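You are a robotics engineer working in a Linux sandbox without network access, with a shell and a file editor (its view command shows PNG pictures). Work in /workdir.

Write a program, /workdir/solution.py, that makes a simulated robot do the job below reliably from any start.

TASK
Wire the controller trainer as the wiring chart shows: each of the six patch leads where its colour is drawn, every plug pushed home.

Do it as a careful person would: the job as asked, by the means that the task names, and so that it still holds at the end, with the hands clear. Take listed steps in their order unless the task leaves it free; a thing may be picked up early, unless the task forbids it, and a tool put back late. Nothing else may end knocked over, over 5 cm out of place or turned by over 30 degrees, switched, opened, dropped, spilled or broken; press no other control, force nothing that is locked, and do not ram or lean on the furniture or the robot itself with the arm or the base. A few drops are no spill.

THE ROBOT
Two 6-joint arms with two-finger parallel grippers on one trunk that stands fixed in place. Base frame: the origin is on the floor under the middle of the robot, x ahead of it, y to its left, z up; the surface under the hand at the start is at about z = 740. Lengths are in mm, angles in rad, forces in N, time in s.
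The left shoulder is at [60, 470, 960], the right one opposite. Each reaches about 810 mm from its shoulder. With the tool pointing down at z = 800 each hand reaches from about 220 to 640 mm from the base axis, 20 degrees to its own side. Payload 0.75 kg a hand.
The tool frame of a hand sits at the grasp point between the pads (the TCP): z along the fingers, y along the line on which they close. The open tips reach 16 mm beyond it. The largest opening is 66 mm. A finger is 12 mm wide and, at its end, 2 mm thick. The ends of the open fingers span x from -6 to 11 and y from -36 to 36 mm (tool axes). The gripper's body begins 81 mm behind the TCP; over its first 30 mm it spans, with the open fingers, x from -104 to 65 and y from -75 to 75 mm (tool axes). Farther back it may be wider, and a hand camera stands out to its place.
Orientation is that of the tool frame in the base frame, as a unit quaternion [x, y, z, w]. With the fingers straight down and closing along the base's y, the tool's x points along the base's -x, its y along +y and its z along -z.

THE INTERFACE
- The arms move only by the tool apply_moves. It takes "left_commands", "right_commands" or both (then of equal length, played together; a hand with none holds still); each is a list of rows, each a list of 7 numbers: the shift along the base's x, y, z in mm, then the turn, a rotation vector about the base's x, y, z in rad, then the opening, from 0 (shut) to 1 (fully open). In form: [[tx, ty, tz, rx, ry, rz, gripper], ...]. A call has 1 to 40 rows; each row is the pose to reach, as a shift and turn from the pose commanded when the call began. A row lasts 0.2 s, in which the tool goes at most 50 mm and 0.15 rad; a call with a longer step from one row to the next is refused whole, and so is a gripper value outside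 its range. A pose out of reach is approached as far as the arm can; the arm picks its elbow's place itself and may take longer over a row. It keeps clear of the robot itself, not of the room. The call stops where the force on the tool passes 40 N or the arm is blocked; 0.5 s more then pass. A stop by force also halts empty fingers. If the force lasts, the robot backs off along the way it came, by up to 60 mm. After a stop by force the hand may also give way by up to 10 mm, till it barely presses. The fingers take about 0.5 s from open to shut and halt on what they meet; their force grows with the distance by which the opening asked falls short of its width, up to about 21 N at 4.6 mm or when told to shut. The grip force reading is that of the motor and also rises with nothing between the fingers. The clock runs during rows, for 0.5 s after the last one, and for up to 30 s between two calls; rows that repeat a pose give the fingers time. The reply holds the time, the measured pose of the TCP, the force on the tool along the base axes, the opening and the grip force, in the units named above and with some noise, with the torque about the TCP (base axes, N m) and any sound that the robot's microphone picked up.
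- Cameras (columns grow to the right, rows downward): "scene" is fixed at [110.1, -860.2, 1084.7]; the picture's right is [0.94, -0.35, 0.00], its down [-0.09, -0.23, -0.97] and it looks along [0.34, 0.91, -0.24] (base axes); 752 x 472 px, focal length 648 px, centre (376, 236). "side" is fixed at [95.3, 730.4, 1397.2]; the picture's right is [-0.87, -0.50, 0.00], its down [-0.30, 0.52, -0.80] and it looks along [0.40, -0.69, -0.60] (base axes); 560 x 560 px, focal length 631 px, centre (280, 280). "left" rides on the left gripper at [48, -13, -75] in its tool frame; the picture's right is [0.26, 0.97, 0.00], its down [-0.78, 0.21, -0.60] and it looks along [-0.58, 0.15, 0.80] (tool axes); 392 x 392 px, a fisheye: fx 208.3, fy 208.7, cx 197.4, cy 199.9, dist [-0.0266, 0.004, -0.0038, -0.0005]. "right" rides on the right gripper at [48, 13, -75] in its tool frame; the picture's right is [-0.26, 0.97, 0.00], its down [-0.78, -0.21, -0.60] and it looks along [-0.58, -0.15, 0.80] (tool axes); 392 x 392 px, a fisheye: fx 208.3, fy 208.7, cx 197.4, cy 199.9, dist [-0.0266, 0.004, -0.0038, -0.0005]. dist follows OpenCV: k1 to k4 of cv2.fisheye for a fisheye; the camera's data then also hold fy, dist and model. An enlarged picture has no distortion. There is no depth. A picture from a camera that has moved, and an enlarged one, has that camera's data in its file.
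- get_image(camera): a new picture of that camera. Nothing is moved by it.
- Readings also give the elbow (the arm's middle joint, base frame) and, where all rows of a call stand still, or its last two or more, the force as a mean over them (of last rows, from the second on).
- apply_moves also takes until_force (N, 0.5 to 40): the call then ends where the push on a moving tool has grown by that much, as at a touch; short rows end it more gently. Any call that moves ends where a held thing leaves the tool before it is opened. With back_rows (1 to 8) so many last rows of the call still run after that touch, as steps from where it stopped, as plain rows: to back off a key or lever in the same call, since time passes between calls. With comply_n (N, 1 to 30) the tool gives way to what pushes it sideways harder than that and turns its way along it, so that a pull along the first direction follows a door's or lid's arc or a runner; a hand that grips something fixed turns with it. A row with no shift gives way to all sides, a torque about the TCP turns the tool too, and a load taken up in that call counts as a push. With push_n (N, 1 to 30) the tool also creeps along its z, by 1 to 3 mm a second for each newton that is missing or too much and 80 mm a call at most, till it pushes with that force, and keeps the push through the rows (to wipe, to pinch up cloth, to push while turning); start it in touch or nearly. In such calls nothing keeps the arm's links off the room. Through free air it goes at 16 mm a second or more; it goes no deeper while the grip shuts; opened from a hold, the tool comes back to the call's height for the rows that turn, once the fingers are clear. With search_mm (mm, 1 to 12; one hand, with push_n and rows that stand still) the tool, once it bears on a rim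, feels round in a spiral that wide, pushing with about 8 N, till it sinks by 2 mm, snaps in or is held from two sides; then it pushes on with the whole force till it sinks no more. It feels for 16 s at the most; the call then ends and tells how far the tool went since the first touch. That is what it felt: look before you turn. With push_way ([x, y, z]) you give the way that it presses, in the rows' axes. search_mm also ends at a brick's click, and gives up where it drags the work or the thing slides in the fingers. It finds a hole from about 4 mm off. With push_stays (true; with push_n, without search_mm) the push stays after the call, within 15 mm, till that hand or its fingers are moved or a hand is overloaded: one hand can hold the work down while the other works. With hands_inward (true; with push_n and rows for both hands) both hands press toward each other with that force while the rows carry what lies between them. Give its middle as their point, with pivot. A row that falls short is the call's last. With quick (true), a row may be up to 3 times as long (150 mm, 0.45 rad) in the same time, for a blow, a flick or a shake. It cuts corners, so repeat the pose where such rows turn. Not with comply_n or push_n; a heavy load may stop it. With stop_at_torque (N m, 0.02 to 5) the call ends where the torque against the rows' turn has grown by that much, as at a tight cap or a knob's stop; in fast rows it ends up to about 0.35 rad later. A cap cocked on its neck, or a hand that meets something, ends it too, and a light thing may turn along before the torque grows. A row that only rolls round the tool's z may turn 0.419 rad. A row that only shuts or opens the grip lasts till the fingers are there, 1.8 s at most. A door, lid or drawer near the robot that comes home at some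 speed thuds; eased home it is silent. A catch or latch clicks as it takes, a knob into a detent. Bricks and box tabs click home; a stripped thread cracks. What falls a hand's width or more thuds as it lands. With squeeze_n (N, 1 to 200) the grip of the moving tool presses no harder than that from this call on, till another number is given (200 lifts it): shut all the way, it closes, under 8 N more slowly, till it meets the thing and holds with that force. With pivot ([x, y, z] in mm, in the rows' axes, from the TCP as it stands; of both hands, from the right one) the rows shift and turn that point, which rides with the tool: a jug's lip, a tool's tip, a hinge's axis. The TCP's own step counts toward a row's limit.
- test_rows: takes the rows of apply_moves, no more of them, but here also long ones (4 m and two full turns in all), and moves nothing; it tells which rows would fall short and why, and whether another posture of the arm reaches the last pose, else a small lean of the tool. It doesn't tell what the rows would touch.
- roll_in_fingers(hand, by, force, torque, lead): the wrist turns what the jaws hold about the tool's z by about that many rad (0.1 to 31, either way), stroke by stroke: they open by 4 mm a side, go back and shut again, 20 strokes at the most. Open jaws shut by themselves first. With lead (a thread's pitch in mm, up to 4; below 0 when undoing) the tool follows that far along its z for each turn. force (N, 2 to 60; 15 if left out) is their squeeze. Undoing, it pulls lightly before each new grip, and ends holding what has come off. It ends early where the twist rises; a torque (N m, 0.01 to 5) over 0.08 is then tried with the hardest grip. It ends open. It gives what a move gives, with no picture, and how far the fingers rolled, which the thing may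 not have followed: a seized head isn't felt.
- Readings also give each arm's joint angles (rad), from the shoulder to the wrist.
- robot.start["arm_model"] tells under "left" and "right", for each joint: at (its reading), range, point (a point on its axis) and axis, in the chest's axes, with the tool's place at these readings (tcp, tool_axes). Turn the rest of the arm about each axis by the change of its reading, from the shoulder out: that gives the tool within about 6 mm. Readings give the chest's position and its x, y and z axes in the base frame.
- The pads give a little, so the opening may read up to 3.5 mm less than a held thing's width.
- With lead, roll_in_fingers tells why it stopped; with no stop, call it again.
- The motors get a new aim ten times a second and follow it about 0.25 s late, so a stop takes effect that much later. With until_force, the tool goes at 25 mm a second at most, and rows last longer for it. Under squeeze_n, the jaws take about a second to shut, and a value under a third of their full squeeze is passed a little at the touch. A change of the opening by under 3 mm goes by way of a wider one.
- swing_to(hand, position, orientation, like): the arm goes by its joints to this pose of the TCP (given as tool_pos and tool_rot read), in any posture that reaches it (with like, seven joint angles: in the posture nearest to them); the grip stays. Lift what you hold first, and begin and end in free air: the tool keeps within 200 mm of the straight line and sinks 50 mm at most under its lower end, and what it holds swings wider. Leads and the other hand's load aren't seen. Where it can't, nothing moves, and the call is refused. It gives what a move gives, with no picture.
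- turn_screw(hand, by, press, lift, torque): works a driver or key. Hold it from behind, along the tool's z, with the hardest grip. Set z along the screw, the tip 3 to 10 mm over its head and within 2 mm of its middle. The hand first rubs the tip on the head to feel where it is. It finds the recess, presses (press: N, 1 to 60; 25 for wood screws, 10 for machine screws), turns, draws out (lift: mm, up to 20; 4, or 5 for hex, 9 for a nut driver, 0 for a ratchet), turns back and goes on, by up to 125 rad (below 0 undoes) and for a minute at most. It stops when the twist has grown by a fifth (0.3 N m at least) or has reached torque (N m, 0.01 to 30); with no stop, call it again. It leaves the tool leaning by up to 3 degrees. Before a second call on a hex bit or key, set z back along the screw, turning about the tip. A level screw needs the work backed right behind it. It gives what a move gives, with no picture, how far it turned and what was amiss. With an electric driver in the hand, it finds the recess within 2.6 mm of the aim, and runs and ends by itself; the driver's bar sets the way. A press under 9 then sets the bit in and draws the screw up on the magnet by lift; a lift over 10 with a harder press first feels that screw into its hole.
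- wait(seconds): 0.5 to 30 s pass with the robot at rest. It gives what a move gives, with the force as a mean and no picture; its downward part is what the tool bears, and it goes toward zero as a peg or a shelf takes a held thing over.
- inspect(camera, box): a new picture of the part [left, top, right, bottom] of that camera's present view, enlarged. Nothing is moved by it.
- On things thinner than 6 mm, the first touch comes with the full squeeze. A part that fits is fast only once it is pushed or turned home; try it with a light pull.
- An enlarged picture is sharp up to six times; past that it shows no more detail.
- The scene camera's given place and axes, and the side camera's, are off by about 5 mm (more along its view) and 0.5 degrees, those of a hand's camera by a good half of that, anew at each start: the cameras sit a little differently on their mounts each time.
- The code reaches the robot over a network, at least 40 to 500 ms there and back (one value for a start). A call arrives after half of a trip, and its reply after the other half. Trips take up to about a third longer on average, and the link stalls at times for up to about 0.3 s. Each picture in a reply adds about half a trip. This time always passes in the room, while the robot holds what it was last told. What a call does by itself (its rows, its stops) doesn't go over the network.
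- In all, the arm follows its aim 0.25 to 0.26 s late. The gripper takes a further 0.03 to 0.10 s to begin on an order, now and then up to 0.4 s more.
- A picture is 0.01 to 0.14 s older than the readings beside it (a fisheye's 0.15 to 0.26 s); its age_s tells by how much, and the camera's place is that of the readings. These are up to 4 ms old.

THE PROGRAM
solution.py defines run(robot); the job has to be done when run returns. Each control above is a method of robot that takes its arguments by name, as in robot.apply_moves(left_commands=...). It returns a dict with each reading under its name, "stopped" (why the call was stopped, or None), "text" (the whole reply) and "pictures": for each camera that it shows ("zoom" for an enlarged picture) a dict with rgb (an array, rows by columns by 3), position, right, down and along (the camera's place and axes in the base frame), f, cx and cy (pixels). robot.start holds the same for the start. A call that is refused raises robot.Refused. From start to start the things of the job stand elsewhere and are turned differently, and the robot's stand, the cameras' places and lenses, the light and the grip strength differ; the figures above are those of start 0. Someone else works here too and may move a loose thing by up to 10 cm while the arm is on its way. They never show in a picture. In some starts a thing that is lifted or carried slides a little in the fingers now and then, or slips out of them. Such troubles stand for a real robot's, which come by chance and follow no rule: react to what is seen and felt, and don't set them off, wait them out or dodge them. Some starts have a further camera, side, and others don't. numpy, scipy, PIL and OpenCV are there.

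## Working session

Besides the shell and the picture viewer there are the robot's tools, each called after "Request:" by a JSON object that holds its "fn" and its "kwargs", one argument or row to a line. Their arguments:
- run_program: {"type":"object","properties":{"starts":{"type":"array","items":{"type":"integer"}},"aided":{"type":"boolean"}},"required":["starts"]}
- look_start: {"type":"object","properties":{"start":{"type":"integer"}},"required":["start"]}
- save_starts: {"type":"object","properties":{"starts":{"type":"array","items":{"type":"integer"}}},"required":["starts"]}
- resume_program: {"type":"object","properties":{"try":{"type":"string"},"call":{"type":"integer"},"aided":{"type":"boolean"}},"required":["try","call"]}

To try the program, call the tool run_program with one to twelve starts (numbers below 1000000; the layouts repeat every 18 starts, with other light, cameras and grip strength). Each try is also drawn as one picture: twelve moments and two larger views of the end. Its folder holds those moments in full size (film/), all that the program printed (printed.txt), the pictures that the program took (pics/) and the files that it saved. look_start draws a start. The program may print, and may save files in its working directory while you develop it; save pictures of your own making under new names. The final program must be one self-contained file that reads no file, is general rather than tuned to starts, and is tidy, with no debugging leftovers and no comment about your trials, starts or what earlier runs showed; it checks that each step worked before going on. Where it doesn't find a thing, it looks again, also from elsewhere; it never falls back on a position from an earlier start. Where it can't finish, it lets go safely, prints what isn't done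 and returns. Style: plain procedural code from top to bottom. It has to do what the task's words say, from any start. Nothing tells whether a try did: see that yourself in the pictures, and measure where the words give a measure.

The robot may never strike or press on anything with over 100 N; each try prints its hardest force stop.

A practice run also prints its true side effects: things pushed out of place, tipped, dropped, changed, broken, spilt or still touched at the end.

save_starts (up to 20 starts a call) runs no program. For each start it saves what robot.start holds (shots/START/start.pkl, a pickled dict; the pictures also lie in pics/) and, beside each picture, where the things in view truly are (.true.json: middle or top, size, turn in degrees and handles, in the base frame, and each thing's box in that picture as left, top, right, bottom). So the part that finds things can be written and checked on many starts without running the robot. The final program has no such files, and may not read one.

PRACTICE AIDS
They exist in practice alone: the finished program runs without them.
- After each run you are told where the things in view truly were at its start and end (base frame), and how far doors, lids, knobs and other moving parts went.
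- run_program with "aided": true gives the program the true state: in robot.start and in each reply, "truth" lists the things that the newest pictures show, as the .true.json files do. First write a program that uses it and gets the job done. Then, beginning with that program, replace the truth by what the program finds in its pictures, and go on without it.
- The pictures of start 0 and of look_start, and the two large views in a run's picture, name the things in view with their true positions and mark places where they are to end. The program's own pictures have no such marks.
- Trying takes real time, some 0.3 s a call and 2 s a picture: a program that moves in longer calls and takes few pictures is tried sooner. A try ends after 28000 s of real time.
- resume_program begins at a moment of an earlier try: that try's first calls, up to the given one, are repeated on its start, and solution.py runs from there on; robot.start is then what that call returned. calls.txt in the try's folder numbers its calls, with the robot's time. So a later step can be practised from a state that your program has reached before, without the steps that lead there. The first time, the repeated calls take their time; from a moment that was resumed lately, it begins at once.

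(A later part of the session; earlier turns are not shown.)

```bash
cd /workdir/dev; cat p5.py
```

```text
from p4 import *
#CUT


# ---------------------------------------------------------------- finding loose plugs

def body(plug):
    """The middle of a plug, which is given by its tip and the direction of its pin."""
    return plug[0] - 30 * plug[1]


def tail(plug):
    return plug[0] - 57 * plug[1]


def over_trainer(points, margin):
    middle, axes = state["panel"]
    return (np.abs((points - middle) @ axes - TRAINER_MIDDLE) < TRAINER_HALF + margin)[..., :2].all(-1)


def rest_level(points):
    """The height of a plug's axis when it lies at a place, on the table or on the trainer."""
    return table_z() + 6.05 + TRAINER_HEIGHT * over_trainer(points, -3)


def likely_plugs(view, colour, middle, radius):
    """Candidates for loose plugs of a colour about a point, on the table and on the trainer."""
    found = []
    for level in {rest_level(point) for point in [*around(middle, radius), *around(middle, radius / 2), middle]}:
        found += [(score, (tip, pin)) for score, tip, pin in spot_plugs(view, colour, middle * FLAT + level * UP, radius)
                  if score > 0.4 and rest_level(tip - 30 * pin) == level]
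    return sorted(found, key=lambda candidate: -candidate[0])


def at_rest(plug, eye):
    """Slides a plug along the line of sight till it bears on what is under it, unless it clearly hangs in the air."""
    tip, pin = plug
    points, sight = tip - PLUG[:, :1] * pin, body(plug) - eye
    gap = (points[:, 2] - PLUG[:, 1] * length(pin * FLAT) - rest_level(points) + 6.05).min()
    return (tip - sight * gap / sight[2] if gap < 0.04 * length(sight) else tip), pin


def confirm_plug(hand, colour, plug, known=False):
    """Takes a close picture of a loose plug and fits its outline; gives its exact pose, or None if it is not one."""
    view = look(hand, around(body(plug), 45))
    eye = view["place"]
    firm = 0.002 * length(body(plug) - eye), 0.1
    options = [fit_plug(view, *plug, firm=firm) if known else (0, *plug)]
    spotted = [other for _, other in likely_plugs(view, colour, body(plug), 60)
               if length(np.cross(body(other) - body(plug), unit(body(plug) - eye))) < 22]
    guesses = (1, 0, 0), (1, 0.25, 0), (1, 0.5, 0), (1, 0, 9), (1, 0, -9), (1, 0.8, 0), (1, 1.1, 0), (-1, 0, 0), (-1, 0.7, 0)
    for other, (way, lean, slide) in itertools.product(spotted[:2], guesses):
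        if max(option[0] for option in options) < 0.9:
            pin = turn(unit(np.cross(way * other[1], body(other) - eye)) * lean) @ (way * other[1])
            share, tip, pin = fit_plug(view, *at_rest((body(other) + (30 + slide) * pin, pin), eye), firm=firm)
            options.append((share - 0.1 * abs(pin[2]), tip, pin))
    share, *plug = max(options, key=lambda option: option[0])
    rested = at_rest(plug, eye)
    if share > 0.65:
        note_cables(view, body(rested), 40)
    log('confirm', colour, round(share, 2), body(rested), np.degrees(heading(plug[1])).round(), 'pitch', np.degrees(-np.arcsin(plug[1][2])).round(), 'slid', (rested[0]-plug[0])[2].round(1), view=view, plug=plug)
    return rested if share > 0.65 else None


def view_spot(spot, radius):
    """Looks down on a place with the nearer hand that can; gives the picture, or None."""
    for hand in sorted(SIDE, key=lambda hand: length(spot - shoulder(hand)) + 0.3 * length(spot - pose(hand)[0])):
        options = view_poses(hand, spot, 300)
        if options:
            make_room(hand, spot)
            if travel(hand, options[0], table_z() + 180):
                view = look(hand, around(spot, radius))
                note_cables(view, spot, radius)
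                return view
    return None


def make_room(hand, spot):
    """Parks the other hand unless it is well away from this one's work."""
    other = pose(OTHER[hand])[0]
    if SIDE[hand] * (min(spot, pose(hand)[0], key=lambda point: SIDE[hand] * point[1])[1] - other[1]) < 450:
        park(OTHER[hand])


def search_spots():
    """Places that together cover the table round the trainer."""
    middle = state["panel"][0] * FLAT + UP * (table_z() + 6)
    return [middle + [x, y, 0] for x, y in ((-60, 230), (70, 260), (70, 410), (-70, 410), (-150, 0), (-60, -230),
                                            (70, -260), (70, -410), (-70, -410), (60, 0), (-170, 180), (-170, -180))]


def find_plugs(colour, count):
    """So many loose plugs of a colour: sought where they were last seen, then everywhere."""
    found = []
    hints = [body(plug) for plug in state["loose"].get(colour, [])]
    spots = ([np.mean(hints, axis=0)] if len(hints) > 1 and length(hints[0] - hints[1]) < 130 else []) + hints
    spots += sorted(search_spots(), key=lambda spot: min([length(spot - hint) for hint in hints], default=0))
    for spot in spots:
        if any(length(spot - body(plug)) < 15 for plug in found):
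            continue
        view = view_spot(spot, 170)
        for _, plug in likely_plugs(view, colour, spot, 190)[:4] if view else []:
            if all(length(body(plug) - body(other)) > 11 for other in found):
                plug = confirm_plug(view["hand"], colour, plug)
                if plug and all(length(body(plug) - body(other)) > 9 for other in found):
                    found.append(plug)
            if len(found) == count:
                state["loose"][colour] = found
                return found
    state["loose"][colour] = found
    return found


def survey():
    """Looks the table over and notes where each lead's plugs seem to lie."""
    seen = {colour: [] for colour in COLOURS}
    for spot in search_spots()[:9]:
        view = view_spot(spot, 190)
        for colour in COLOURS if view else []:
            seen[colour] += likely_plugs(view, colour, spot, 180)
    for colour, candidates in seen.items():
        plugs = []
        for _, plug in sorted(candidates, key=lambda candidate: -candidate[0]):
            if all(length(body(plug) - body(other)) > 18 for other in plugs):
                plugs.append(plug)
        state["loose"][colour] = plugs[:2]


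def check_trainer(offset):
    """Looks at the trainer again, in case it has shifted, and strikes off plugs whose sockets show empty."""
    for reach, swing in ((30, 0.12), (130, 0.44), (130, 0.44)):
        view = view_spot(state["panel"][0] + offset, 130 + reach)
        offset = -offset
        if not view:
            continue
        middle, axes, shares, alike = locate_panel(view, *state["panel"], reach + 10, swing)
        log('tracked', middle - state['panel'][0], np.degrees(turn_of(axes @ state['panel'][1].T)), shares.sum().round(1), round(alike, 2), view=view, panel=(middle, axes))
        if alike > 0.38 and shares.sum() > (2 if length(middle - state["panel"][0]) < 15 else 3) and axes[2, 2] > 0.995:
            sight = middle - view["place"]
            state["panel"] = middle + sight * (state["panel"][0] - middle)[2] / sight[2], about_z(heading(axes[:, 0]))
            state["stirred"] = False
            image, mask = flatten(view, middle + 8 * UP, axes, (90, 130), 1)
            for socket, share in socket_shares(tints(image), mask, state["seated"]).items():
                if shares[socket] > 0.88 and share < 0.2:
                    log('doubt', socket, share)
                    del state["seated"][socket]
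            return True
    return False


def socket_shares(image, mask, colours):
    """How much the middles of some sockets show the colours given for them, in a flattened picture of the panel."""
    image = image - np.median(image[mask > 0], axis=0) + [*COLOURS["white"][:2], 0]
    return {socket: share_of(colour, image[int(x) + 88:int(x) + 93, int(y) + 128:int(y) + 133] + [0, 0, 0.3 * (colour == "white")]).mean()
            for socket, colour in colours.items() for x, y, _ in [SOCKETS[socket]]}


# ---------------------------------------------------------------- planning grasps

class Grasp(NamedTuple):
    angle: float  # from the fingers to the pin
    flip: float  # the turn about the fingers
    roll: float = 0  # about the plug
    skew: float = 0  # by which the closing fingers swing the plug
    shift: float = 0  # by which they push it sideways


def grasp_gap(grasp):
    """Rolled fingers open less, so that the lower one does not keep the other from the plug."""
    return GRASP_GAP - 20 * abs(grasp.roll)


def swung(plug, skew, shift=0):
    """A lying plug after it has swung about the place where it is gripped, and slid sideways."""
    pin = about_z(skew) @ plug[1]
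    return plug[0] + GRIP_AT * (pin - plug[1]) + shift * about_z(heading(pin))[:, 1], pin


def grasp_pose(plug, grasp):
    """The tool pose that holds a loose plug; the fingertips go down to what it lies on, unless it stands well up."""
    tip, pin = swung(plug, grasp.skew, grasp.shift)
    axes = (about_z(heading(pin)) @ about_y(-np.arcsin(pin[2])) @ turn([grasp.roll, 0, 0])
            @ about_y(np.pi / 2 + grasp.angle) @ about_z(grasp.flip))
    place = tip - GRIP_AT * pin - axes @ PAD
    return place * FLAT + UP * max(floor_height(plug, axes, grasp_gap(grasp)), place[2] - 5), axes


def floor_height(plug, axes, gap):
    """The tool's height when the open fingertips touch what a plug lies on."""
    return rest_level(plug[0] - GRIP_AT * plug[1]) - 6.05 - (hand_points("left", gap)[:4] @ axes[2]).min()


def way_out(hand, place, axes, gap):
    """The direction in which the open hand comes to a grasp and leaves it, or None: along the fingers if there is room."""
    points, q = place + hand_points(hand, gap)[TIPS:] @ axes.T, inverse(hand, place, axes)
    needed = min(free_space(points).min(), 12) - 1
    for way in (-axes[:, 2], unit(UP - axes[:, 2]), UP):
        if (way[2] > 0.5 and all(joint_room(inverse(hand, place + back * way, axes, q)) > 0.02 for back in (30, 65))
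                and free_space(np.vstack([points + back * way for back in (12, 25, 45, 65)])).min() > needed):
            return way
    return None


def pinches(plug, place, axes):
    """How many of the fingers would sweep a cable in, as they close on a plug that lies on the table."""
    frame = about_z(heading(plug[1]))
    along, across = ((state["cables"][:, :2] - (plug[0] - GRIP_AT * plug[1])[:2]) @ frame[:2, :2]).T
    own = state["cables"][:, 2] == list(COLOURS).index(state["colour"])
    beside = across[(np.abs(along) < 10) & (np.abs(across) < 16) & (np.abs(across) > np.where(own, 12, 6))]
    tips = hand_points("left", 12)[:4] @ axes.T
    return sum((side * beside > 0).sum() > 4 and place[2] + tips[side * tips @ frame[:, 1] > 0, 2].min(initial=99) < table_z() + 5
               for side in (1, -1))


def grasp_cost(hand, plug, grasp, margin=1.0):
    """How awkward a grasp is; infinite where the arm can't do it."""
    (place, axes), gap = grasp_pose(plug, grasp), grasp_gap(grasp)
    q = inverse(hand, place, axes)
    if joint_room(q) < 0.06 * margin:
        return np.inf
    free = clearance(hand, q, gap, TIPS)
    if free > 0 and not over_trainer(plug[0] - GRIP_AT * plug[1], -3):
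        free = min(free, free_space(place + hand_points(hand, gap)[:TIPS] @ axes.T).min() + 3)
    if free < 5 * margin or way_out(hand, place, axes, gap) is None:
        return np.inf
    end_on = abs(unit(place + axes @ mount(hand, 0)[0] - body(plug)) @ plug[1]) > 0.75
    return (bending(grasp) + 4 * max(0, 0.25 - joint_room(q)) + max(0, 20 - free) / 10 + end_on
            + among_arches(hand, q, gap) / 15 + 4 * pinches(plug, place, axes))


def bending(grasp):
    """The cost of a grasp's being other than square."""
    return 3 * abs(grasp.roll) + 12 * grasp.roll ** 2 + 3 * abs(grasp.skew) + abs(grasp.shift) / 4


def best_grasp(hand, plug, angle, flip, margin=1.0):
    """The best grasp at this angle and turn of the fingers, with its cost. One that has failed here costs more."""
    best = np.inf, None
    near_wall = over_trainer(body(plug), 30)
    grasps = [Grasp(angle, flip, *rest) for rest in itertools.product(
        (0, -0.15, 0.15, -0.3, 0.3), (0, -0.17, 0.17, -0.33, 0.33), (0, -3.5, 3.5, -7, 7) if near_wall else (0,))]
    if joint_room(inverse(hand, *grasp_pose(plug, grasps[0]))) > -0.5:
        for grasp in sorted(grasps, key=bending):
            if bending(grasp) < best[0]:
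                best = min(best, (grasp_cost(hand, plug, grasp, margin), grasp), key=lambda option: option[0])
    failures = sum(other == hand and failed.flip == flip and abs(failed.angle - angle) < 0.4 and length(spot - body(plug)) < 20
                   for other, failed, spot in state["failed"])
    return best[0] + 2.5 * failures, best[1]


def socket_place(socket):
    middle, axes = state["panel"]
    return middle + axes @ SOCKETS[socket]


def upright_pose(held, point, bearing):
    """The tool pose that puts a held plug's tip at a point, pin down, with the fingers pointing along a bearing."""
    axes = turn_onto(held[1], -UP)
    axes = about_z(bearing - heading(axes[:, 2])) @ axes
    return point - axes @ held[0], axes


def best_bearing(hand, socket, held, margin=1.0, shunned=()):
    """The best direction from which a hand plugs into a socket, with its cost."""
    point, options = socket_place(socket), [(np.inf, 0)]
    taken = np.reshape([socket_place(other) for other in state["seated"]], (-1, 3))
    for bearing in np.arange(-2.4, 2.41, 0.08):
        low, high = (inverse(hand, *upright_pose(held, point + height * UP, bearing)) for height in (-PIN, 70))
        room = min(joint_room(low), joint_room(high))
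        if room > 0.05 * margin:
            eye = camera_pose(hand, low, np.r_[np.zeros(6), state["offsets"][hand][6:]])[0]
            free = clearance(hand, low, RELEASE_GAP, TIPS)
            hidden = free_space(np.linspace(eye, point + 20 * UP, 12)[1:-2]).min() < 6
            if free > 4 * margin:
                cables = np.maximum(0, 1 - length((taken - eye) * FLAT) / 120).sum()
                cost = 4 * max(0, 0.35 - room) + max(0, 18 - free) / 5 + hidden + 0.2 * abs(low[3]) + 1.5 * cables
                options.append((cost + sum(max(0, 1 - 3 * abs(bearing - other)) for other in shunned), bearing))
    return min(options)


def ready_hold(angle):
    """A plug's pose in the tool frame when it is gripped square, at an angle to the fingers."""
    pin = about_y(angle)[:, 2]
    return PAD + GRIP_AT * pin, pin


def socket_costs(socket):
    """For each hand and each angle of the grasp, how awkward it is to plug into a socket."""
    return {(hand, angle): best_bearing(hand, socket, ready_hold(angle))[0] + 4 * abs(angle - READY_ANGLE)
            for hand in SIDE for angle in READY_ANGLES}


def plan_direct(plug, costs):
    """The cost, the hand and the grasp to take a plug straight to the socket whose costs are given."""
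    best = np.inf, None, None
    for (hand, angle), socket_cost in sorted(costs.items(), key=lambda item: item[1]):
        if socket_cost < best[0]:
            cost, grasp = best_grasp(hand, plug, angle, np.pi)
            best = min(best, (cost + socket_cost, hand, grasp), key=lambda option: option[0])
    return best


def plan_picks(plug):
    """All ways to pick a plug up: their costs, hands and grasps."""
    for margin in (1, 0.2):
        picks = [(*best_grasp(hand, plug, angle, flip, margin), hand) for hand in SIDE for flip in (0, np.pi)
                 for angle in np.radians([50, 65, 90, 115, 130])]
        if min(pick[0] for pick in picks) < 8:
            break
    return [(cost, hand, grasp) for cost, grasp, hand in picks if grasp]


def picks_of(plug):
    """The ways to pick a plug up, planned once in each step."""
    key = tuple(plug[0])
    if key not in state["picks"]:
        state["picks"][key] = plan_picks(plug)
    return state["picks"][key]


def staging_places():
    """Plug poses on the table before and beside the trainer."""
    middle, axes = state["panel"]
    spots = [(x, y) for x in (-130, -150, -170) for y in range(-240, 241, 40)]
    spots += [(x, side * y) for x in (-90, -50, -10, 30, 70) for y in (185, 210, 235, 260) for side in (1, -1)]
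    return [(middle + axes @ [x, y, 6.05 - TRAINER_HEIGHT] + 30 * pin, pin)
            for x, y in spots for pin in (about_z(angle)[:, 0] for angle in np.arange(-5, 6) * 0.35)]


def drag_cost(place, partner):
    """How badly a plug that is laid at a place drags its loose partner, draws the cable over the trainer or crowds it."""
    apart = length((tail(place) - tail(partner)) * FLAT)
    return (max(0, apart - 260) / 30 + 3 * over_trainer(np.linspace(tail(place), tail(partner), 12), 5).any()
            + max(0, 90 - length(body(place) - body(partner))) / 15)


def places_to_plug_from(costs, anchor, partner):
    """Staging places with the cost of plugging in from them. The tail is to stay near the lead's first socket, the anchor."""
    takers = {hand: min((cost, angle) for (other, angle), cost in costs.items() if other == hand and angle > READY_ANGLE - 0.1)
              for hand in SIDE}
    places = []
    for place in staging_places():
        outward = (tail(place) - anchor) * FLAT
        strain = length(outward) - SLACK
        if strain < 25 and not (partner and on_panel(anchor)[1] * on_panel(body(place))[1] < 0):
            sprung = swung(place, 0.25 * np.cross(place[1], unit(outward))[2])
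            ready = min([9] + [cost + grasp_cost(hand, sprung, Grasp(angle, np.pi))
                               for hand, (cost, angle) in takers.items() if cost < np.inf])
            places.append((ready + (drag_cost(place, partner) if partner else 0) + max(0, strain + 25) / 15
                           + (1 - place[1] @ unit(outward)) / 3, place))
    return places


def places_to_hand_over(taker):
    """Staging places that both hands may reach, with the cost of one hand's taking a plug from them to its own side."""
    grasps = [Grasp(angle, flip) for angle in np.radians([50, 70, 90, 115]) for flip in (0, np.pi)]
    return [(min([20] + [grasp_cost(taker, place, grasp) for grasp in grasps]) + 1 - SIDE[taker] * place[1][1], place)
            for place in staging_places() if abs(body(place)[1]) < 230 and SIDE[taker] * place[1][1] > -0.1]


def plan_move(plug, picks, places):
    """The hand, the grasp and the place to lay a plug down, clear of the trainer, the other leads and the table's edge."""
    cables = KDTree(state["cables"][state["cables"][:, 2] != list(COLOURS).index(state["colour"]), :2])
    options = []
    for cost, place in places:
        room = free_space(np.array([place[0], place[0] - 75 * place[1]])).min()
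        inland = min(place[0][0], tail(place)[0]) - state["edge"]
        if room > 15 and inland > 0:
            crowd = max(0, 36 - cables.query([place[0][:2], body(place)[:2], tail(place)[:2]], 5)[0][:, -1].min()) / 9
            tried = sum(max(0, 2 - length(place[0] - other[0]) / 30) for other in state["tried"])
            options.append((cost + crowd + tried + max(0, 45 - inland) / 25 + max(0, 45 - room) / 20
                            + abs(wrap(heading(place[1]) - heading(plug[1]))) / 2, place))
    best = np.inf, None, None, None
    for cost, place in sorted(options, key=lambda option: option[0]):
        for pick_cost, hand, grasp in picks:
            if cost + pick_cost < best[0]:
                total = cost + pick_cost + grasp_cost(hand, place, Grasp(*grasp[:2]))
                best = min(best, (total, hand, grasp, place), key=lambda option: option[0])
    return best[1:]


def on_panel(point):
    """A point in the panel's frame."""
    middle, axes = state["panel"]
    return (point - middle) @ axes


def lane_route(start, side, end):
    """Points by which a lead is drawn round the trainer's front toward one side, from a start to so far out."""
    middle, axes = state["panel"]
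    corners = [y for y in (-190, 0, 190) if side * on_panel(start)[1] + 40 < y < end - 40]
    return [middle + axes @ [LANE, side * y, 105 - TRAINER_HEIGHT] for y in corners]


def dragged(partner, route):
    """Where a loose plug is likely to end up when the other end of its lead takes a route."""
    for point in route:
        pull = (point - tail(partner)) * FLAT
        if length(pull) > TRAIL:
            partner = point * FLAT - (TRAIL + 57) * unit(pull) + UP * (table_z() + 6.05), -unit(pull)
    return partner
```

```bash
cd /workdir/dev; cat p2.py p3.py p4.py; cat rec.py wrapper.py; cat brief.py seg.py
```

```text
from p1 import *
#CUT


def outline_mask(view, solids):
    """A mask of the picture: 0 where one of these convex solids, given by its corners, lies."""
    mask = np.ones(view["rgb"].shape[:2], np.uint8)
    for corners in solids:
        hull = cv2.convexHull(np.clip(project(view, np.array(corners, float)), -9000, 9000).astype(np.int32))
        cv2.fillConvexPoly(mask, hull, 0)
    return mask


def in_sight(view, margin=0.025):
    """A mask of the picture: 1 where the hand's own fingers do not hide the room."""
    eye, camera = mount(view["hand"], state["offsets"][view["hand"]][6:])
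    solids = [[(x, side * (view["gap"] / 2 + y), z) for x0, x1, thick, z in part for x in (x0, x1) for y in (0, thick)]
              for side in (1, -1) for part in (FINGER[:4], FINGER[3:])]
    solids.append(list(itertools.product((-25, 22), (-60, 60), (-72, -78))))
    mask = outline_mask(dict(view, place=eye, axes=camera), solids)
    return (cv2.distanceTransform(mask, cv2.DIST_L2, 3) > margin * view["f"]).astype(np.float32)


def flatten(view, middle, axes, half, step, shown=1):
    """A plane as seen square on, with a mask of what is in sight. Rows run along its x, columns along its y."""
    x, y = (step * np.arange(-int(h / step), int(h / step) + 1) for h in half)
    pixels = project(view, middle + x[:, None, None] * axes[:, 0] + y[None, :, None] * axes[:, 1])
    shrink = step * view["f"] / length(middle - view["place"])
    image = cv2.GaussianBlur(view["rgb"].astype(np.float32), (0, 0), max(0.3, 0.35 * shrink))
    return sample(image, pixels), (sample(in_sight(view) * shown, pixels) > 0.99).astype(np.float32)


def edges_along(values):
    """For each row of samples: where it changes most, as a fraction of the row, and by how much."""
    rows = np.arange(len(values))
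    k = np.clip(values.argmax(1), 1, values.shape[1] - 2)
    before, peak, after = values[rows, k - 1], values[rows, k], values[rows, k + 1]
    shift = np.clip(0.5 * (before - after) / np.minimum(before - 2 * peak + after, -1e-9), -1, 1)
    return (k + shift + 1) / (values.shape[1] + 1), peak


# ---------------------------------------------------------------- the trainer

def contrast(image, mask):
    """Local light and dark of a flattened picture, whatever the exposure."""
    grey = np.log(image.mean(-1) + 8)
    around = cv2.GaussianBlur(grey * mask, (0, 0), 5) / (cv2.GaussianBlur(mask, (0, 0), 5) + 1e-6)
    return cv2.GaussianBlur(np.tanh(3 * (grey - around)) * mask, (0, 0), 0.8)


def drawn_panel():
    """The trainer's top as it is known before it has been seen: light fields with dark rings."""
    x, y = np.meshgrid(np.arange(-100, 101, 2.0), np.arange(-134, 135, 2.0), indexing="ij")
    image = np.where((np.abs(x) > 31) & (np.abs(x) < 86) & (np.abs(y) < 125), 200, 130)
    image[(np.abs(x) > 58) & (np.abs(x) < 83) & (np.abs(y) < 120)] = 140
    for socket in SOCKETS:
        image[np.hypot(x - socket[0], y - socket[1]) < RING] = 55
    return contrast(image[..., None].astype(np.float32), np.ones(x.shape, np.float32))


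def match_panel(view, middle, axes, reach, swing):
    """Slides and turns the panel's pattern over the picture, near a pose; gives the best pose."""
    pattern = state["pattern"]
    half = np.array(pattern.shape) - 1.0 + reach
    best = (-np.inf, middle, axes)
    for angle in np.arange(-swing, swing + 0.01, 0.04):
        turned = axes @ about_z(angle)
        image, mask = flatten(view, middle, turned, half, 2)
        covered = cv2.matchTemplate(mask, pattern ** 2, cv2.TM_CCORR) + 0.1 * (pattern ** 2).sum()
        scores = cv2.matchTemplate(contrast(image, mask), pattern, cv2.TM_CCORR) / covered ** 0.75
        if scores.max() > best[0]:
            shift = 2 * (np.array(np.unravel_index(scores.argmax(), scores.shape)) - np.array(scores.shape) // 2)
            best = (scores.max(), middle + turned[:, :2] @ shift, turned)
    return best[1:]


def likeness(view, middle, axes):
    """How well the picture agrees with the panel's pattern at this pose, from -1 to 1."""
    image, mask = flatten(view, middle, axes, np.array(state["pattern"].shape) - 1.0, 2)
    seen, pattern = contrast(image, mask), state["pattern"] * mask
    return (seen * pattern).sum() / np.sqrt((seen ** 2).sum() * (pattern ** 2).sum() + 1e-6)


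def fit_rings(view, middle, axes, reaches=(6, 4, 2.5, 2), stiff=0.02):
    """Refines the panel's pose on the rims of its rings; also gives the share of each rim that fits."""
    outward = np.tile([about_z(a)[:, 0] for a in np.arange(32) * np.pi / 16], (12, 1))
    centres = np.repeat(SOCKETS, 32, 0)
    grey = cv2.GaussianBlur(view["rgb"].astype(np.float32).mean(-1), (0, 0), 0.7)
    mask = in_sight(view)
    pivot = SOCKETS[np.argmin(length((middle + SOCKETS @ axes.T - view["place"]) @ view["axes"][:, :2]))]

    def moved(x):
        turned = turn(x[3:] / 100) @ axes
        return middle + axes @ pivot - turned @ pivot + x[:3], turned

    def misfit(x, index, directions, weight):
        m, a = moved(x)
        eye, d = (view["place"] - m) @ a, directions @ a
        return np.r_[weight * (length(eye - d * eye[2] / d[:, 2:] - centres[index]) - RING), stiff * x * np.repeat([0.2, 1], 3)]

    x = np.zeros(6)
    for reach in reaches:
        m, a = moved(x)
        radii = np.r_[RING + np.linspace(-reach, reach, 21), RING - 3, RING + 2.5]
        pixels = project(view, m + (centres[:, None] + radii[:, None] * outward[:, None]) @ a.T)
        values = sample(grey, pixels) + 5
        where, _ = edges_along(values[:, 2:21] - values[:, :19])
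        dark, light = np.minimum(values[:, 21], values[:, :11].min(1)), values[:, [20, 22]].max(1)
        index = np.flatnonzero((sample(mask, pixels).min(1) > 0.99) & (light > 1.5 * dark))
        span = (pixels[:, 20] - pixels[:, 0])[index]
        rim = index, rays(view, pixels[index, 0] + where[index, None] * span), np.minimum(1, length(span) / (3 * reach))
        x = least_squares(misfit, x, args=rim, loss="cauchy", f_scale=reach / 8).x
    return (*moved(x), np.bincount(index[np.abs(misfit(x, *rim)[:-6]) < 0.4] // 32, minlength=12) / 32)


def locate_panel(view, middle, axes, reach, swing):
    """The panel's pose in a picture, with the share of each ring's rim that fits and its likeness."""
    middle, axes, _ = fit_rings(view, *match_panel(view, middle, axes, reach, swing), reaches=(6, 4))
    options = []
    for columns in (0, -1, 1, -2, 2):
        found = fit_rings(view, middle + 42 * columns * axes[:, 1], axes, reaches=(3, 2))
        options.append((*found, likeness(view, *found[:2])))
    return max(options, key=lambda option: option[3] + 0.05 * option[2].sum())


def calibrate(sightings):
    """Finds the joints' offsets, the cameras' places on the hands and the trainer's pose from rings that were seen."""
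    spread = np.tile([0.015, 0.008, 0.008, 0.04, 0.025, 0.025, 3, 3, 3], 2)

    def unpack(x):
        offsets = dict(zip(SIDE, (x[4:] * spread).reshape(2, 9)))
        return offsets, (x[:3] + UP * (TABLE_Z + TRAINER_HEIGHT), about_z(x[3] / 100))

    def misfit(x):
        offsets, (middle, axes) = unpack(x)
        errors = [x[4:], x[2:3] / 4]
        for hand, read, sockets, directions in sightings:
            eye, camera = camera_pose(hand, read, offsets[hand])
            errors.append(np.cross(middle + SOCKETS[sockets] @ axes.T - eye, directions @ camera.T).ravel() / 0.8)
        return np.concatenate(errors)

    middle, axes = state["panel"]
    guess = np.r_[middle[:2], 0, 100 * heading(axes[:, 0]), np.zeros(18)]
    state["offsets"], state["panel"] = unpack(least_squares(misfit, guess, loss="soft_l1", f_scale=2).x)


def sight_trainer(hand, q, middle, axes, reach, swing, rings):
    """Looks at the trainer from these joint angles; gives the picture and what it shows, if so many rings are in it."""
    if not travel(hand, q, table_z() + 160):
        return None
    view = look(hand, around(middle, 130 + reach))
    middle, axes, shares, alike = locate_panel(view, middle, axes, reach + 10, swing)
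    sockets = np.flatnonzero(shares > 0.6)
    return (view, middle, axes, sockets) if alike > 0.7 and len(sockets) >= rings and axes[2, 2] > 0.98 else None


def find_trainer():
    """Finds the trainer, learns its look and calibrates both arms on it; tells whether that worked."""
    state["pattern"] = drawn_panel()
    level = TABLE_Z + TRAINER_HEIGHT
    places = [("right", 440, -20), ("right", 440, -170), ("left", 440, 110), ("left", 420, 270), ("right", 420, -330)]
    while places:
        hand, x, y = places.pop(0)
        park(OTHER[hand])
        target = np.array([x, y, level])
        options = view_poses(hand, target, 370)
        found = options and sight_trainer(hand, options[0], target, np.eye(3), 170, 0.52, 6)
        for q in (view_poses(hand, found[1], 320)[:5] if found else []):
            if len(found[3]) < 12:
                found = sight_trainer(hand, q, found[1], found[2], 60, 0.08, 12) or found
        if found and len(found[3]) == 12:
            break
    else:
        return False
    state["panel"] = found[1] * FLAT + level * UP, about_z(heading(found[2][:, 0]))
    sightings, flats = [], []
    for hand in (hand, OTHER[hand]):
        park(OTHER[hand])
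        visited = [joints(hand)]
        for distance, slant in ((300, 0.25), (250, 0.5), (260, 0), (230, 0.75), (280, 0.25), (240, 0.5), (0, 0)):
            if found:
                view, middle, axes, sockets = found
                directions = unit(middle + SOCKETS[sockets] @ axes.T - view["place"]) @ view["axes"]
                sightings.append((view["hand"], view["read"], sockets, directions))
                calibrate(sightings)
                flats.append(flatten(view, middle, axes, np.array(state["pattern"].shape) - 1.0, 2))
                state["pattern"] = sum(contrast(*flat) for flat in flats) / np.maximum(sum(m for _, m in flats), 1)
            options = distance and view_poses(hand, state["panel"][0], distance, (slant, slant + 0.25))
            found = None
            if options:
                visited.append(max(options, key=lambda q: min(np.abs(q - v).sum() for v in visited)))
                found = sight_trainer(hand, visited[-1], *state["panel"], 45, 0.08, 6)
        if sum(sighting[0] == hand for sighting in sightings) < 3:
            return False
    state["edge"] = max(state["panel"][0][0] - 200, 185)  # the table reaches at least this far toward the robot
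    state['sightings']=sightings#DBG
    return True


def begin(robot):
    level = TABLE_Z + TRAINER_HEIGHT
    state.clear()
    state.update(robot=robot, reading=robot.start, gap={hand: OPENING for hand in SIDE},
                 offsets={hand: np.zeros(9) for hand in SIDE}, seated={}, wood={}, loose={}, tried=[], failed=[],
                 cables=np.zeros((1, 3)), stirred=False, heard="", loosened=set(), drift={hand: np.zeros(3) for hand in SIDE}, views=[], note=[],
                 panel=(np.array([450.0, 0, level]), np.eye(3)),
                 chart=(np.array([800.0, 0, 800]), np.eye(3), np.array([160.0, 350, 250])))
    state["lens"] = {hand: ([picture["cx"], picture["cy"]], picture["f"], len(picture["rgb"]))
                     for hand, picture in robot.start.get("pictures", {}).items()}
from p2 import *
#CUT


# ---------------------------------------------------------------- seeing plugs

def tints(rgb):
    """Red against green, blue against green and lightness, as logarithms."""
    log = np.log(rgb + np.float32(10))
    return np.stack([log[..., 0] - log[..., 1], log[..., 2] - log[..., 1], 0.5 * log.mean(-1)], -1)


def box_corners(middle, axes, half):
    return middle + np.array(list(itertools.product(*zip(-half, half)))) @ axes.T


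def top_view(view, middle, radius):
    """The level plane through a point from above: tints against the wood, and masks of what shows of it.

    The first mask takes in the trainer's walls, before which a plug may lean; the second leaves them out.
    """
    panel, axes = state["panel"]
    solids = [box_corners(panel + axes @ (SOCKETS[socket] + 22 * UP), axes, np.array([7, 7, 24]))
              for socket in state["seated"]]
    on_table = middle[2] < panel[2] - 20
    trainer = box_corners(panel + axes @ TRAINER_MIDDLE, axes, TRAINER_HALF + 1) if on_table else solids[:0]
    if on_table:
        solids += [trainer[1::2], box_corners(*state["chart"])]
    image, mask = flatten(view, middle, np.eye(3), (radius, radius), STEP, outline_mask(view, solids))
    plane = flatten(view, middle, np.eye(3), (radius, radius), STEP, outline_mask(view, solids + [trainer]))[1] if on_table else mask
    image = tints(image)
    if on_table and plane.mean() > 0.3:
        state["wood"].setdefault(view["hand"], []).append(np.median(image[plane > 0], axis=0))
    image -= np.median(state["wood"].get(view["hand"], [WOOD]), axis=0)
    light = np.where(plane > 0, image[..., 2], np.median(image[plane > 0, 2]) if plane.any() else 0)
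    image[..., 2] -= cv2.medianBlur(np.clip(128 + 128 * light, 0, 255).astype(np.uint8), 45) / 128 - 1
    return image, mask, plane


def share_of(colour, image):
    """How much each pixel looks like a lead of this colour, from 0 to 1."""
    tint, (least, greatest) = np.float32(COLOURS[colour][:2]), COLOURS[colour][2:]
    chroma, light = image[..., :2], image[..., 2]
    amount = np.clip(chroma @ tint / (tint @ tint), 0, 2)
    stray = length(chroma - amount[..., None] * tint) / (0.12 + 0.15 * length(tint))
    return np.minimum(amount, 1) * np.exp(-stray ** 2) * np.clip(1 + np.minimum(light - least, greatest - light) / 0.12, 0, 1)


def note_cables(view, middle, radius):
    """Brings the list of spots on the table where a lead shows up to date, for the part that is in this picture."""
    middle = middle * FLAT + UP * (table_z() + 3)
    image, _, plane = top_view(view, middle, radius)
    shares = np.array([share_of(colour, image) for colour in COLOURS])
    marked = (shares.max(0) > 0.75) * plane
    cells = np.argwhere(marked * cv2.blur(marked, (3, 3)) > 0.4)
    old = state["cables"]
    hidden = sample(plane, (old[None, :, 1::-1] - middle[1::-1]) / STEP + len(plane) / 2)[0] < 0.5
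    new = np.c_[middle[:2] + STEP * (cells - len(plane) // 2), shares.argmax(0)[tuple(cells.T)]]
    state["cables"] = np.vstack([old[hidden], new])


def plug_pattern(angle):
    """Weights that add up to 1 over a lying plug, and to less over a cable or a broad patch of its colour."""
    x, y = np.meshgrid(*[STEP * np.arange(-28, 29)] * 2, indexing="ij")
    s, across = 30 - x * np.cos(angle) - y * np.sin(angle), np.abs(y * np.cos(angle) - x * np.sin(angle))
    parts = ((0.45, 15, 44, 0, 3), (0.45, 15, 44, 3, 5.3), (0.2, 46, 62, 0, 2), (-0.6, 2, 11.5, 2.5, 8),
             (-0.2, 2, 11.5, 0, 2.5), (-0.8, 12, 44, 8.5, 12), (-0.3, 50, 62, 5, 9))
    masks = [(weight, (s0 <= s) & (s <= s1) & (a0 <= across) & (across < a1)) for weight, s0, s1, a0, a1 in parts]
    return sum(weight * mask / mask.sum() for weight, mask in masks).astype(np.float32) / 1.1


def spot_plugs(view, colour, middle, radius):
    """Likely plugs of a colour that lie level about a point: their score, tip and pin direction, the best first."""
    image, mask, plane = top_view(view, middle, radius)
    share, mask = share_of(colour, image), plane if colour == "black" else mask
    angles = np.arange(36) * np.pi / 18
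    scores = np.array([cv2.filter2D(share * mask, -1, np.maximum(pattern, 0))
                       + cv2.filter2D(np.maximum(share * mask, 0.2 - mask), -1, np.minimum(pattern, 0))
                       for pattern in map(plug_pattern, angles)])
    best, found = scores.max(0), []
    while best.max() > 0.25 and len(found) < 4:
        row, column = np.unravel_index(best.argmax(), best.shape)
        pin = about_z(angles[scores[:, row, column].argmax()])[:, 0]
        place = middle + STEP * np.array([row - len(best) // 2, column - len(best) // 2, 0])
        found.append((best.max(), place + 30 * pin, pin))
        ends = [(int(column + k * pin[1] / STEP), int(row + k * pin[0] / STEP)) for k in (-22, 18)]
        cv2.line(best, *ends, 0, int(18 / STEP))
    return found


def plug_outline(tip, pin, eye, last):
    """Points on a plug's outline as seen from an eye, up to a distance from its tip, and their outward directions."""
    side = unit(np.cross(pin, eye - tip))
    front = np.cross(side, pin)
    s = np.r_[3:12, 16:44, 44.8, 45.5, 46.2, 49:57]
    s = s[s < last, None]
    radius = np.interp(s, *PLUG.T)
    slope = np.interp(s + 0.5, *PLUG.T) - np.interp(s - 0.5, *PLUG.T)
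    arc = np.radians(np.r_[-60:61:8])[:, None]
    points = [tip - s * pin + radius * side, tip - s * pin - radius * side,
              tip - 14 * pin + 5.2 * (np.sin(arc) * side + np.cos(arc) * front), tip + np.c_[[-0.4, 0, 0.4]] * side]
    return np.vstack(points), unit(np.vstack([slope * pin + side, slope * pin - side, np.tile(pin, (len(arc) + 3, 1))]))


def fit_plug(view, tip, pin, last=57, reaches=(4, 2, 1, 0.7), firm=(0.03, 0.05)):
    """Fits a plug's outline to the picture, holding its distance and its pitch as firmly as told.

    Gives the share of the outline that fits, the tip and the pin's direction.
    """
    if "tints" not in view:
        rgb = view["rgb"].astype(np.float32) + 20
        view.update(tints=cv2.GaussianBlur(tints(rgb) * np.float32([1, 1, 2.5]), (0, 0), 0.9), mask=in_sight(view, 0.005))
    eye = view["place"]
    sight = unit(tip - 25 * pin - eye)
    side = unit(np.cross(pin, sight))
    frame = np.array([side, np.cross(sight, side), sight])
    hold = np.array([0.01, 0.01, firm[0], 0.01, firm[1]])

    def moved(x):
        way = unit(pin + (x[3] * side + x[4] * np.cross(side, pin)) / 25)
        return tip - 25 * pin + x[:3] @ frame + 25 * way, way

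    def errors(x, edges, normals):
        return ((project(view, plug_outline(*moved(x), eye, last)[0]) - edges) * normals).sum(1)

    x = np.zeros(5)
    for reach in reaches:
        points, outward = plug_outline(*moved(x), eye, last)
        offsets = np.linspace(-1, 1, int(12 * reach) + 5)
        pixels = project(view, points[:, None] + reach * offsets[:, None] * outward[:, None])
        values = sample(view["tints"], pixels)
        where, strength = edges_along(length(values[:, 2:] - values[:, :-2]) * np.exp(-0.5 * offsets[1:-1] ** 2))
        span = pixels[:, -1] - pixels[:, 0]
        seen = sample(view["mask"], pixels).min(1) > 0.99
        edges = pixels[:, 0] + where[:, None] * span, 2 * reach * span / (length(span)[:, None] ** 2 + 1e-6)
        weight = np.clip(strength / 0.045, 0, 1) * seen
        error = errors(x, *edges)
        slopes = np.transpose([(errors(x + step, *edges) - error) / 0.01 for step in 0.01 * np.eye(5)])
        change = np.zeros(5)
        for scale in reach / np.array([2, 3, 4, 6, 6, 6]):
            trust = slopes.T * weight ** 2 / (1 + ((error + slopes @ change) / scale) ** 2)
            change = -np.linalg.solve(trust @ slopes + np.diag(hold ** 2), trust @ error + hold ** 2 * x)
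        x = x + change
    fits = (np.abs(errors(x, *edges)) < 0.25) & (weight > 0.4)
    sides = fits[:-19].sum() / max(seen[:-19].sum(), 0.5 * len(seen[:-19]))
    return (0.6 * sides + 0.4 * fits[-19:].mean(), *moved(x))
from p3 import *
#CUT


# ---------------------------------------------------------------- the chart

def locate_chart(view):
    """The pose of the panel's drawing on the chart, or None. The drawing is a little larger than the panel."""
    shrunk = dict(view, place=view["place"] / CHART_SCALE)
    panel = state["panel"][0]
    poses = [match_panel(shrunk, np.array([x, panel[1], table_z() + 146]) / CHART_SCALE,
                         about_z(yaw) @ about_y(-CHART_LEAN), (20, 170), 0)
             for x in panel[0] + np.arange(170, 400, 14) for yaw in np.arange(-0.4, 0.41, 0.1)]
    poses = [fit_rings(shrunk, *found)[:2] for found in sorted(poses, key=lambda found: -likeness(shrunk, *found))[:3]]
    middle, axes = max(poses, key=lambda found: likeness(shrunk, *found))
    state['note'].append(('chart',round(likeness(shrunk, middle, axes),2),(middle*CHART_SCALE).round(),np.degrees([heading(-axes[:,2]),np.arccos(axes[2,2])]).round()))
    return (middle * CHART_SCALE, axes) if likeness(shrunk, middle, axes) > 0.5 else None


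def read_dots(view, middle, axes):
    """The tints of the drawn sockets that are in sight, against the drawing as a whole."""
    image, mask = flatten(view, middle, axes * CHART_SCALE, (90, 130), 1)
    image = tints(image)
    image -= np.median(image[mask > 0], axis=0) + [-COLOURS["white"][0], -COLOURS["white"][1], 0]
    spots = [np.s_[int(x) + 87:int(x) + 94, int(y) + 127:int(y) + 134] for x, y, _ in SOCKETS]
    return {socket: np.median(image[spot], axis=(0, 1)) for socket, spot in enumerate(spots) if mask[spot].all()}


def pair_dots(dots):
    """The two sockets of each colour, or None if the dots' colours are not clear."""
    shares = np.array([share_of(colour, np.array([dots[socket] for socket in sorted(dots)])) for colour in COLOURS])
    ends, sockets = linear_sum_assignment(np.repeat(shares, 2, axis=0), maximize=True)
    state['note'].append(shares[ends // 2, sockets].round(2))
    if shares[ends // 2, sockets].min() < 0.35:
        return None
    return dict(zip(COLOURS, np.sort(sockets.reshape(-1, 2)).tolist()))


def read_chart(hand):
    """Finds the chart and reads which sockets each colour joins; None if it can't be read."""
    target, dots = state["panel"][0] * FLAT + [260, 0, table_z() + 130], {}
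    for attempt in range(8):
        park(OTHER[hand])
        options = view_poses(hand, target, 330, (0.9, 1.05, 1.2))
        if options and travel(hand, options[attempt // 2 * 3 % len(options)], table_z() + 200):
            view = look(hand, around(target, 250))
            found = locate_chart(view)
            if found:
                target, axes = found
                state["chart"] = target + axes @ CHART_MIDDLE, axes, CHART_HALF
                dots.update(read_dots(view, target, axes))
                wiring = len(dots) == len(SOCKETS) and pair_dots(dots)
                if wiring:
                    return wiring
        hand = OTHER[hand]
    return None
import pickle, numpy as np, cv2, os, time
np.set_printoptions(precision=1,suppress=True,linewidth=250)
class Rec:
    def __init__(s,robot): s.r=robot; s.start=robot.start; s.Refused=robot.Refused; s.log=[]; s.truth=robot.start.get('truth'); s.n=0; s.k=0; s.t=0; s.cams={c:dict({k:x for k,x in v.items() if k!='rgb'},size=v['rgb'].shape[:2]) for c,v in robot.start.get('pictures',{}).items() if c in('scene','side')}
    def __getattr__(s,name):
        def f(**kw):
            r=getattr(s.r,name)(**kw); s.n+=1; s.t=r.get('time_s',s.t)
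            s.log.append((name,kw,{k:v for k,v in r.items() if k!='pictures'}))
            if r.get('truth'): s.truth=r['truth']
            if r.get('stopped'): s.logger('STOPPED',r['stopped'])
            return r
        return f
    def logger(s,*a,view=None,plug=None,panel=None):
        import p3
        tag=''
        if view is not None:
            s.k+=1; tag=f' #{s.k}'; os.makedirs('dbg',exist_ok=True)
            pickle.dump((view,plug,panel),open(f'dbg/{s.k:03d}.pkl','wb'))
        for n in p3.state['note']: a=a+('NOTE',n)
        p3.state['note'].clear()
        with open('log.txt','a') as f: print(f'[{s.n} {s.t:.0f}s{tag}]',*a,file=f)
    def snap(s,name):
        import p3
        p3.state['cams']=s.cams
        pickle.dump({k:v for k,v in p3.state.items() if k not in('robot','reading','logger','views','sightings')},open(f'state_{s.n}.pkl','wb')); s.logger('=====',name)
    def shot(s,label):
        import p3
        m=p3.state['panel'][0]; ims=[]
        for cam in ('scene','side'):
            c=s.cams.get(cam)
            if not c: continue
            d=m+[-20,0,10]-np.array(c['position']); z=d@c['along']; u,v=c['cx']+c['f']*(d@c['right'])/z,c['cy']+c['f']*(d@c['down'])/z; h=c['f']*250/z
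            H,W=c['size']; box=[max(0,int(u-h)),max(0,int(v-h*.7)),min(W,int(u+h)),min(H,int(v+h*.7))]
            im=s.inspect(camera=cam,box=box)['pictures']['zoom']['rgb'][...,::-1]; os.makedirs('dbg',exist_ok=True); cv2.imwrite(f'dbg/shot_{s.n:04d}_{cam}_{label}.jpg',im)
    def save(s): pickle.dump(({k:v for k,v in s.start.items() if k!='pictures'},s.log),open('calls.pkl','wb'))
def restore(robot):
    """when resumed: load the state saved at the same robot time in an earlier run of this start"""
    import p3,glob
    t=robot.start.get('time_s',99)
    if t<1: return False
    start=os.getcwd().split('_start')[1]; want=open('/workdir/dev/resume.txt').read().split()
    f=[f'/workdir/runs/{w.split(":")[0]}/state_{w.split(":")[1]}.pkl' for w in want if w.split(':')[0].endswith('_start'+start)][0]
    p3.state.update(pickle.load(open(f,'rb'))); robot.n=int(f.split('state_')[1][:-4]); robot.t=t
    import json
    cams={c:json.load(open(g)) for c in ('left','right','scene','side') for g in glob.glob(os.path.dirname(f)+f'/pics/000_{c}.json')}
    if 'left' not in p3.state['lens']: p3.state['lens']={h:([cams[h]['cx'],cams[h]['cy']],cams[h]['f'],392) for h in ('left','right')}
    if 'cams' in p3.state: robot.cams=p3.state['cams']
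    else: robot.cams={c:dict(v,size=(472,752) if c=='scene' else (560,560)) for c,v in cams.items() if c in('scene','side')}; p3.state['cams']=robot.cams
    p3.state['reading']=robot.wait(seconds=0.5)
    return True
import sys, pickle, os, time, glob, traceback; sys.path.insert(0,'/workdir/dev')
import p6
from rec import Rec, restore
def run(robot):
    robot=Rec(robot)
    try: p6.run(robot); robot.shot('end')
    except Exception: p6.log(traceback.format_exc()); print(traceback.format_exc()[-300:])
    finally: print(len(p6.state['seated']),round(robot.t),round(time.process_time())); robot.save()
import re,sys,glob
for f in sorted(glob.glob(f'/workdir/runs/{sys.argv[1]}/log.txt')):
    print('==',f.split('/')[-2]); cur=[]; t0=0
    for l in open(f):
        m=re.match(r'\[(\d+) (\d+)s(?: #(\d+))?\] (\w+|=====)(.*)',l)
        if not m: cur.append(l.strip()[:100]); continue
        n,t,k,w,rest=m.groups(); rest=re.sub(r'\s+',' ',rest).replace('[ ','[').strip()
        if w=='plan':
            x=rest.split('}')[1].split(); cur.append(f"P{rest.split()[1]}(c{x[0]} s{x[1]} {x[2][0]})")
        elif w=='move':
            v=re.findall(r'-?\d+\.?\d*',rest); cur.append('M'+(f"{rest[0]}{float(v[0]):.0f}>{float(v[4]):.0f},{float(v[5]):.0f}@{float(v[7]):.0f}" if v else '-'))
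        elif w=='confirm':
            x=rest.split(); p=float(rest.split('pitch ')[1].split()[0]); cur.append(('x'+k if float(x[1])<=.65 else 'c'+(f'{p:.0f}' if abs(p)>8 else '')))
        elif w=='tracked':
            v=list(map(float,re.findall(r'-?\d+\.?\d*',rest)))
            if abs(v[0])+abs(v[1])>4 or v[-1]<.39 or v[-2]<3: cur.append(f'T({v[0]:.0f},{v[1]:.0f},{v[5]:.0f}deg,{v[-2]},{v[-1]})')
        elif w=='peck': cur.append('k'+rest.split()[0])
        elif w=='grip': cur.append('G'+rest.split()[0])
        elif w=='down':
            v=list(map(float,re.findall(r'-?\d+\.?\d*',rest)))
            if sum(a*a for a in v[:3])>16: cur.append(f'DOWN{v[:3]}'.replace(' ',''))
        elif w=='push': cur.append('SNAP' if 'snap' in rest else 'z'+re.findall(r'-?\d+\.?\d*',rest)[3].split('.')[0])
        elif w=='STOPPED' and 'sank' not in rest and 'felt' not in rest and 'search' not in rest: cur.append('!'+n+rest.split('): ')[-1][:22].replace(' ','_'))
        elif w=='laid' and float(rest.split()[0])<9: cur.append('LAID-EMPTY')
        elif w in('lost','none','regrasp','shifted','doubt','Traceback','sweep','unplug','tug'): cur.append(w+rest[:25])
        elif w=='=====':
            s=' '.join(cur); s=re.sub(r'(x\d+)( x\d+)+( x\d+)',lambda m:m.group(1)+'..'+m.group(3).strip(),s)
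            print(f' {n} +{int(t)-t0}s {rest}: {s}'[:230]); cur=[]; t0=int(t)
        if 'joint path' in rest: cur.append('JP')
    if cur: print('  ',' '.join(cur)[:600])
import sys,re
for a in sys.argv[2:]:
    st,n,*back=a.split(':'); L=open(f'/workdir/runs/{sys.argv[1]}_start{st}/log.txt').read().split('\n'); i=max(k for k,l in enumerate(L) if l.startswith(f'[{n} '))
    j=max(k for k in range(i+1) if ' plan ' in L[k]) if not back else i-int(back[0])
    print('==',a)
    for l in L[j:i+1]:
        l=re.sub(r'\s+',' ',l).replace('[ ','[').replace('; the commanded pose is now the measured one','').replace(' tool went since the first touch','')
        if 'it sank' not in l: print(l[:150])
```

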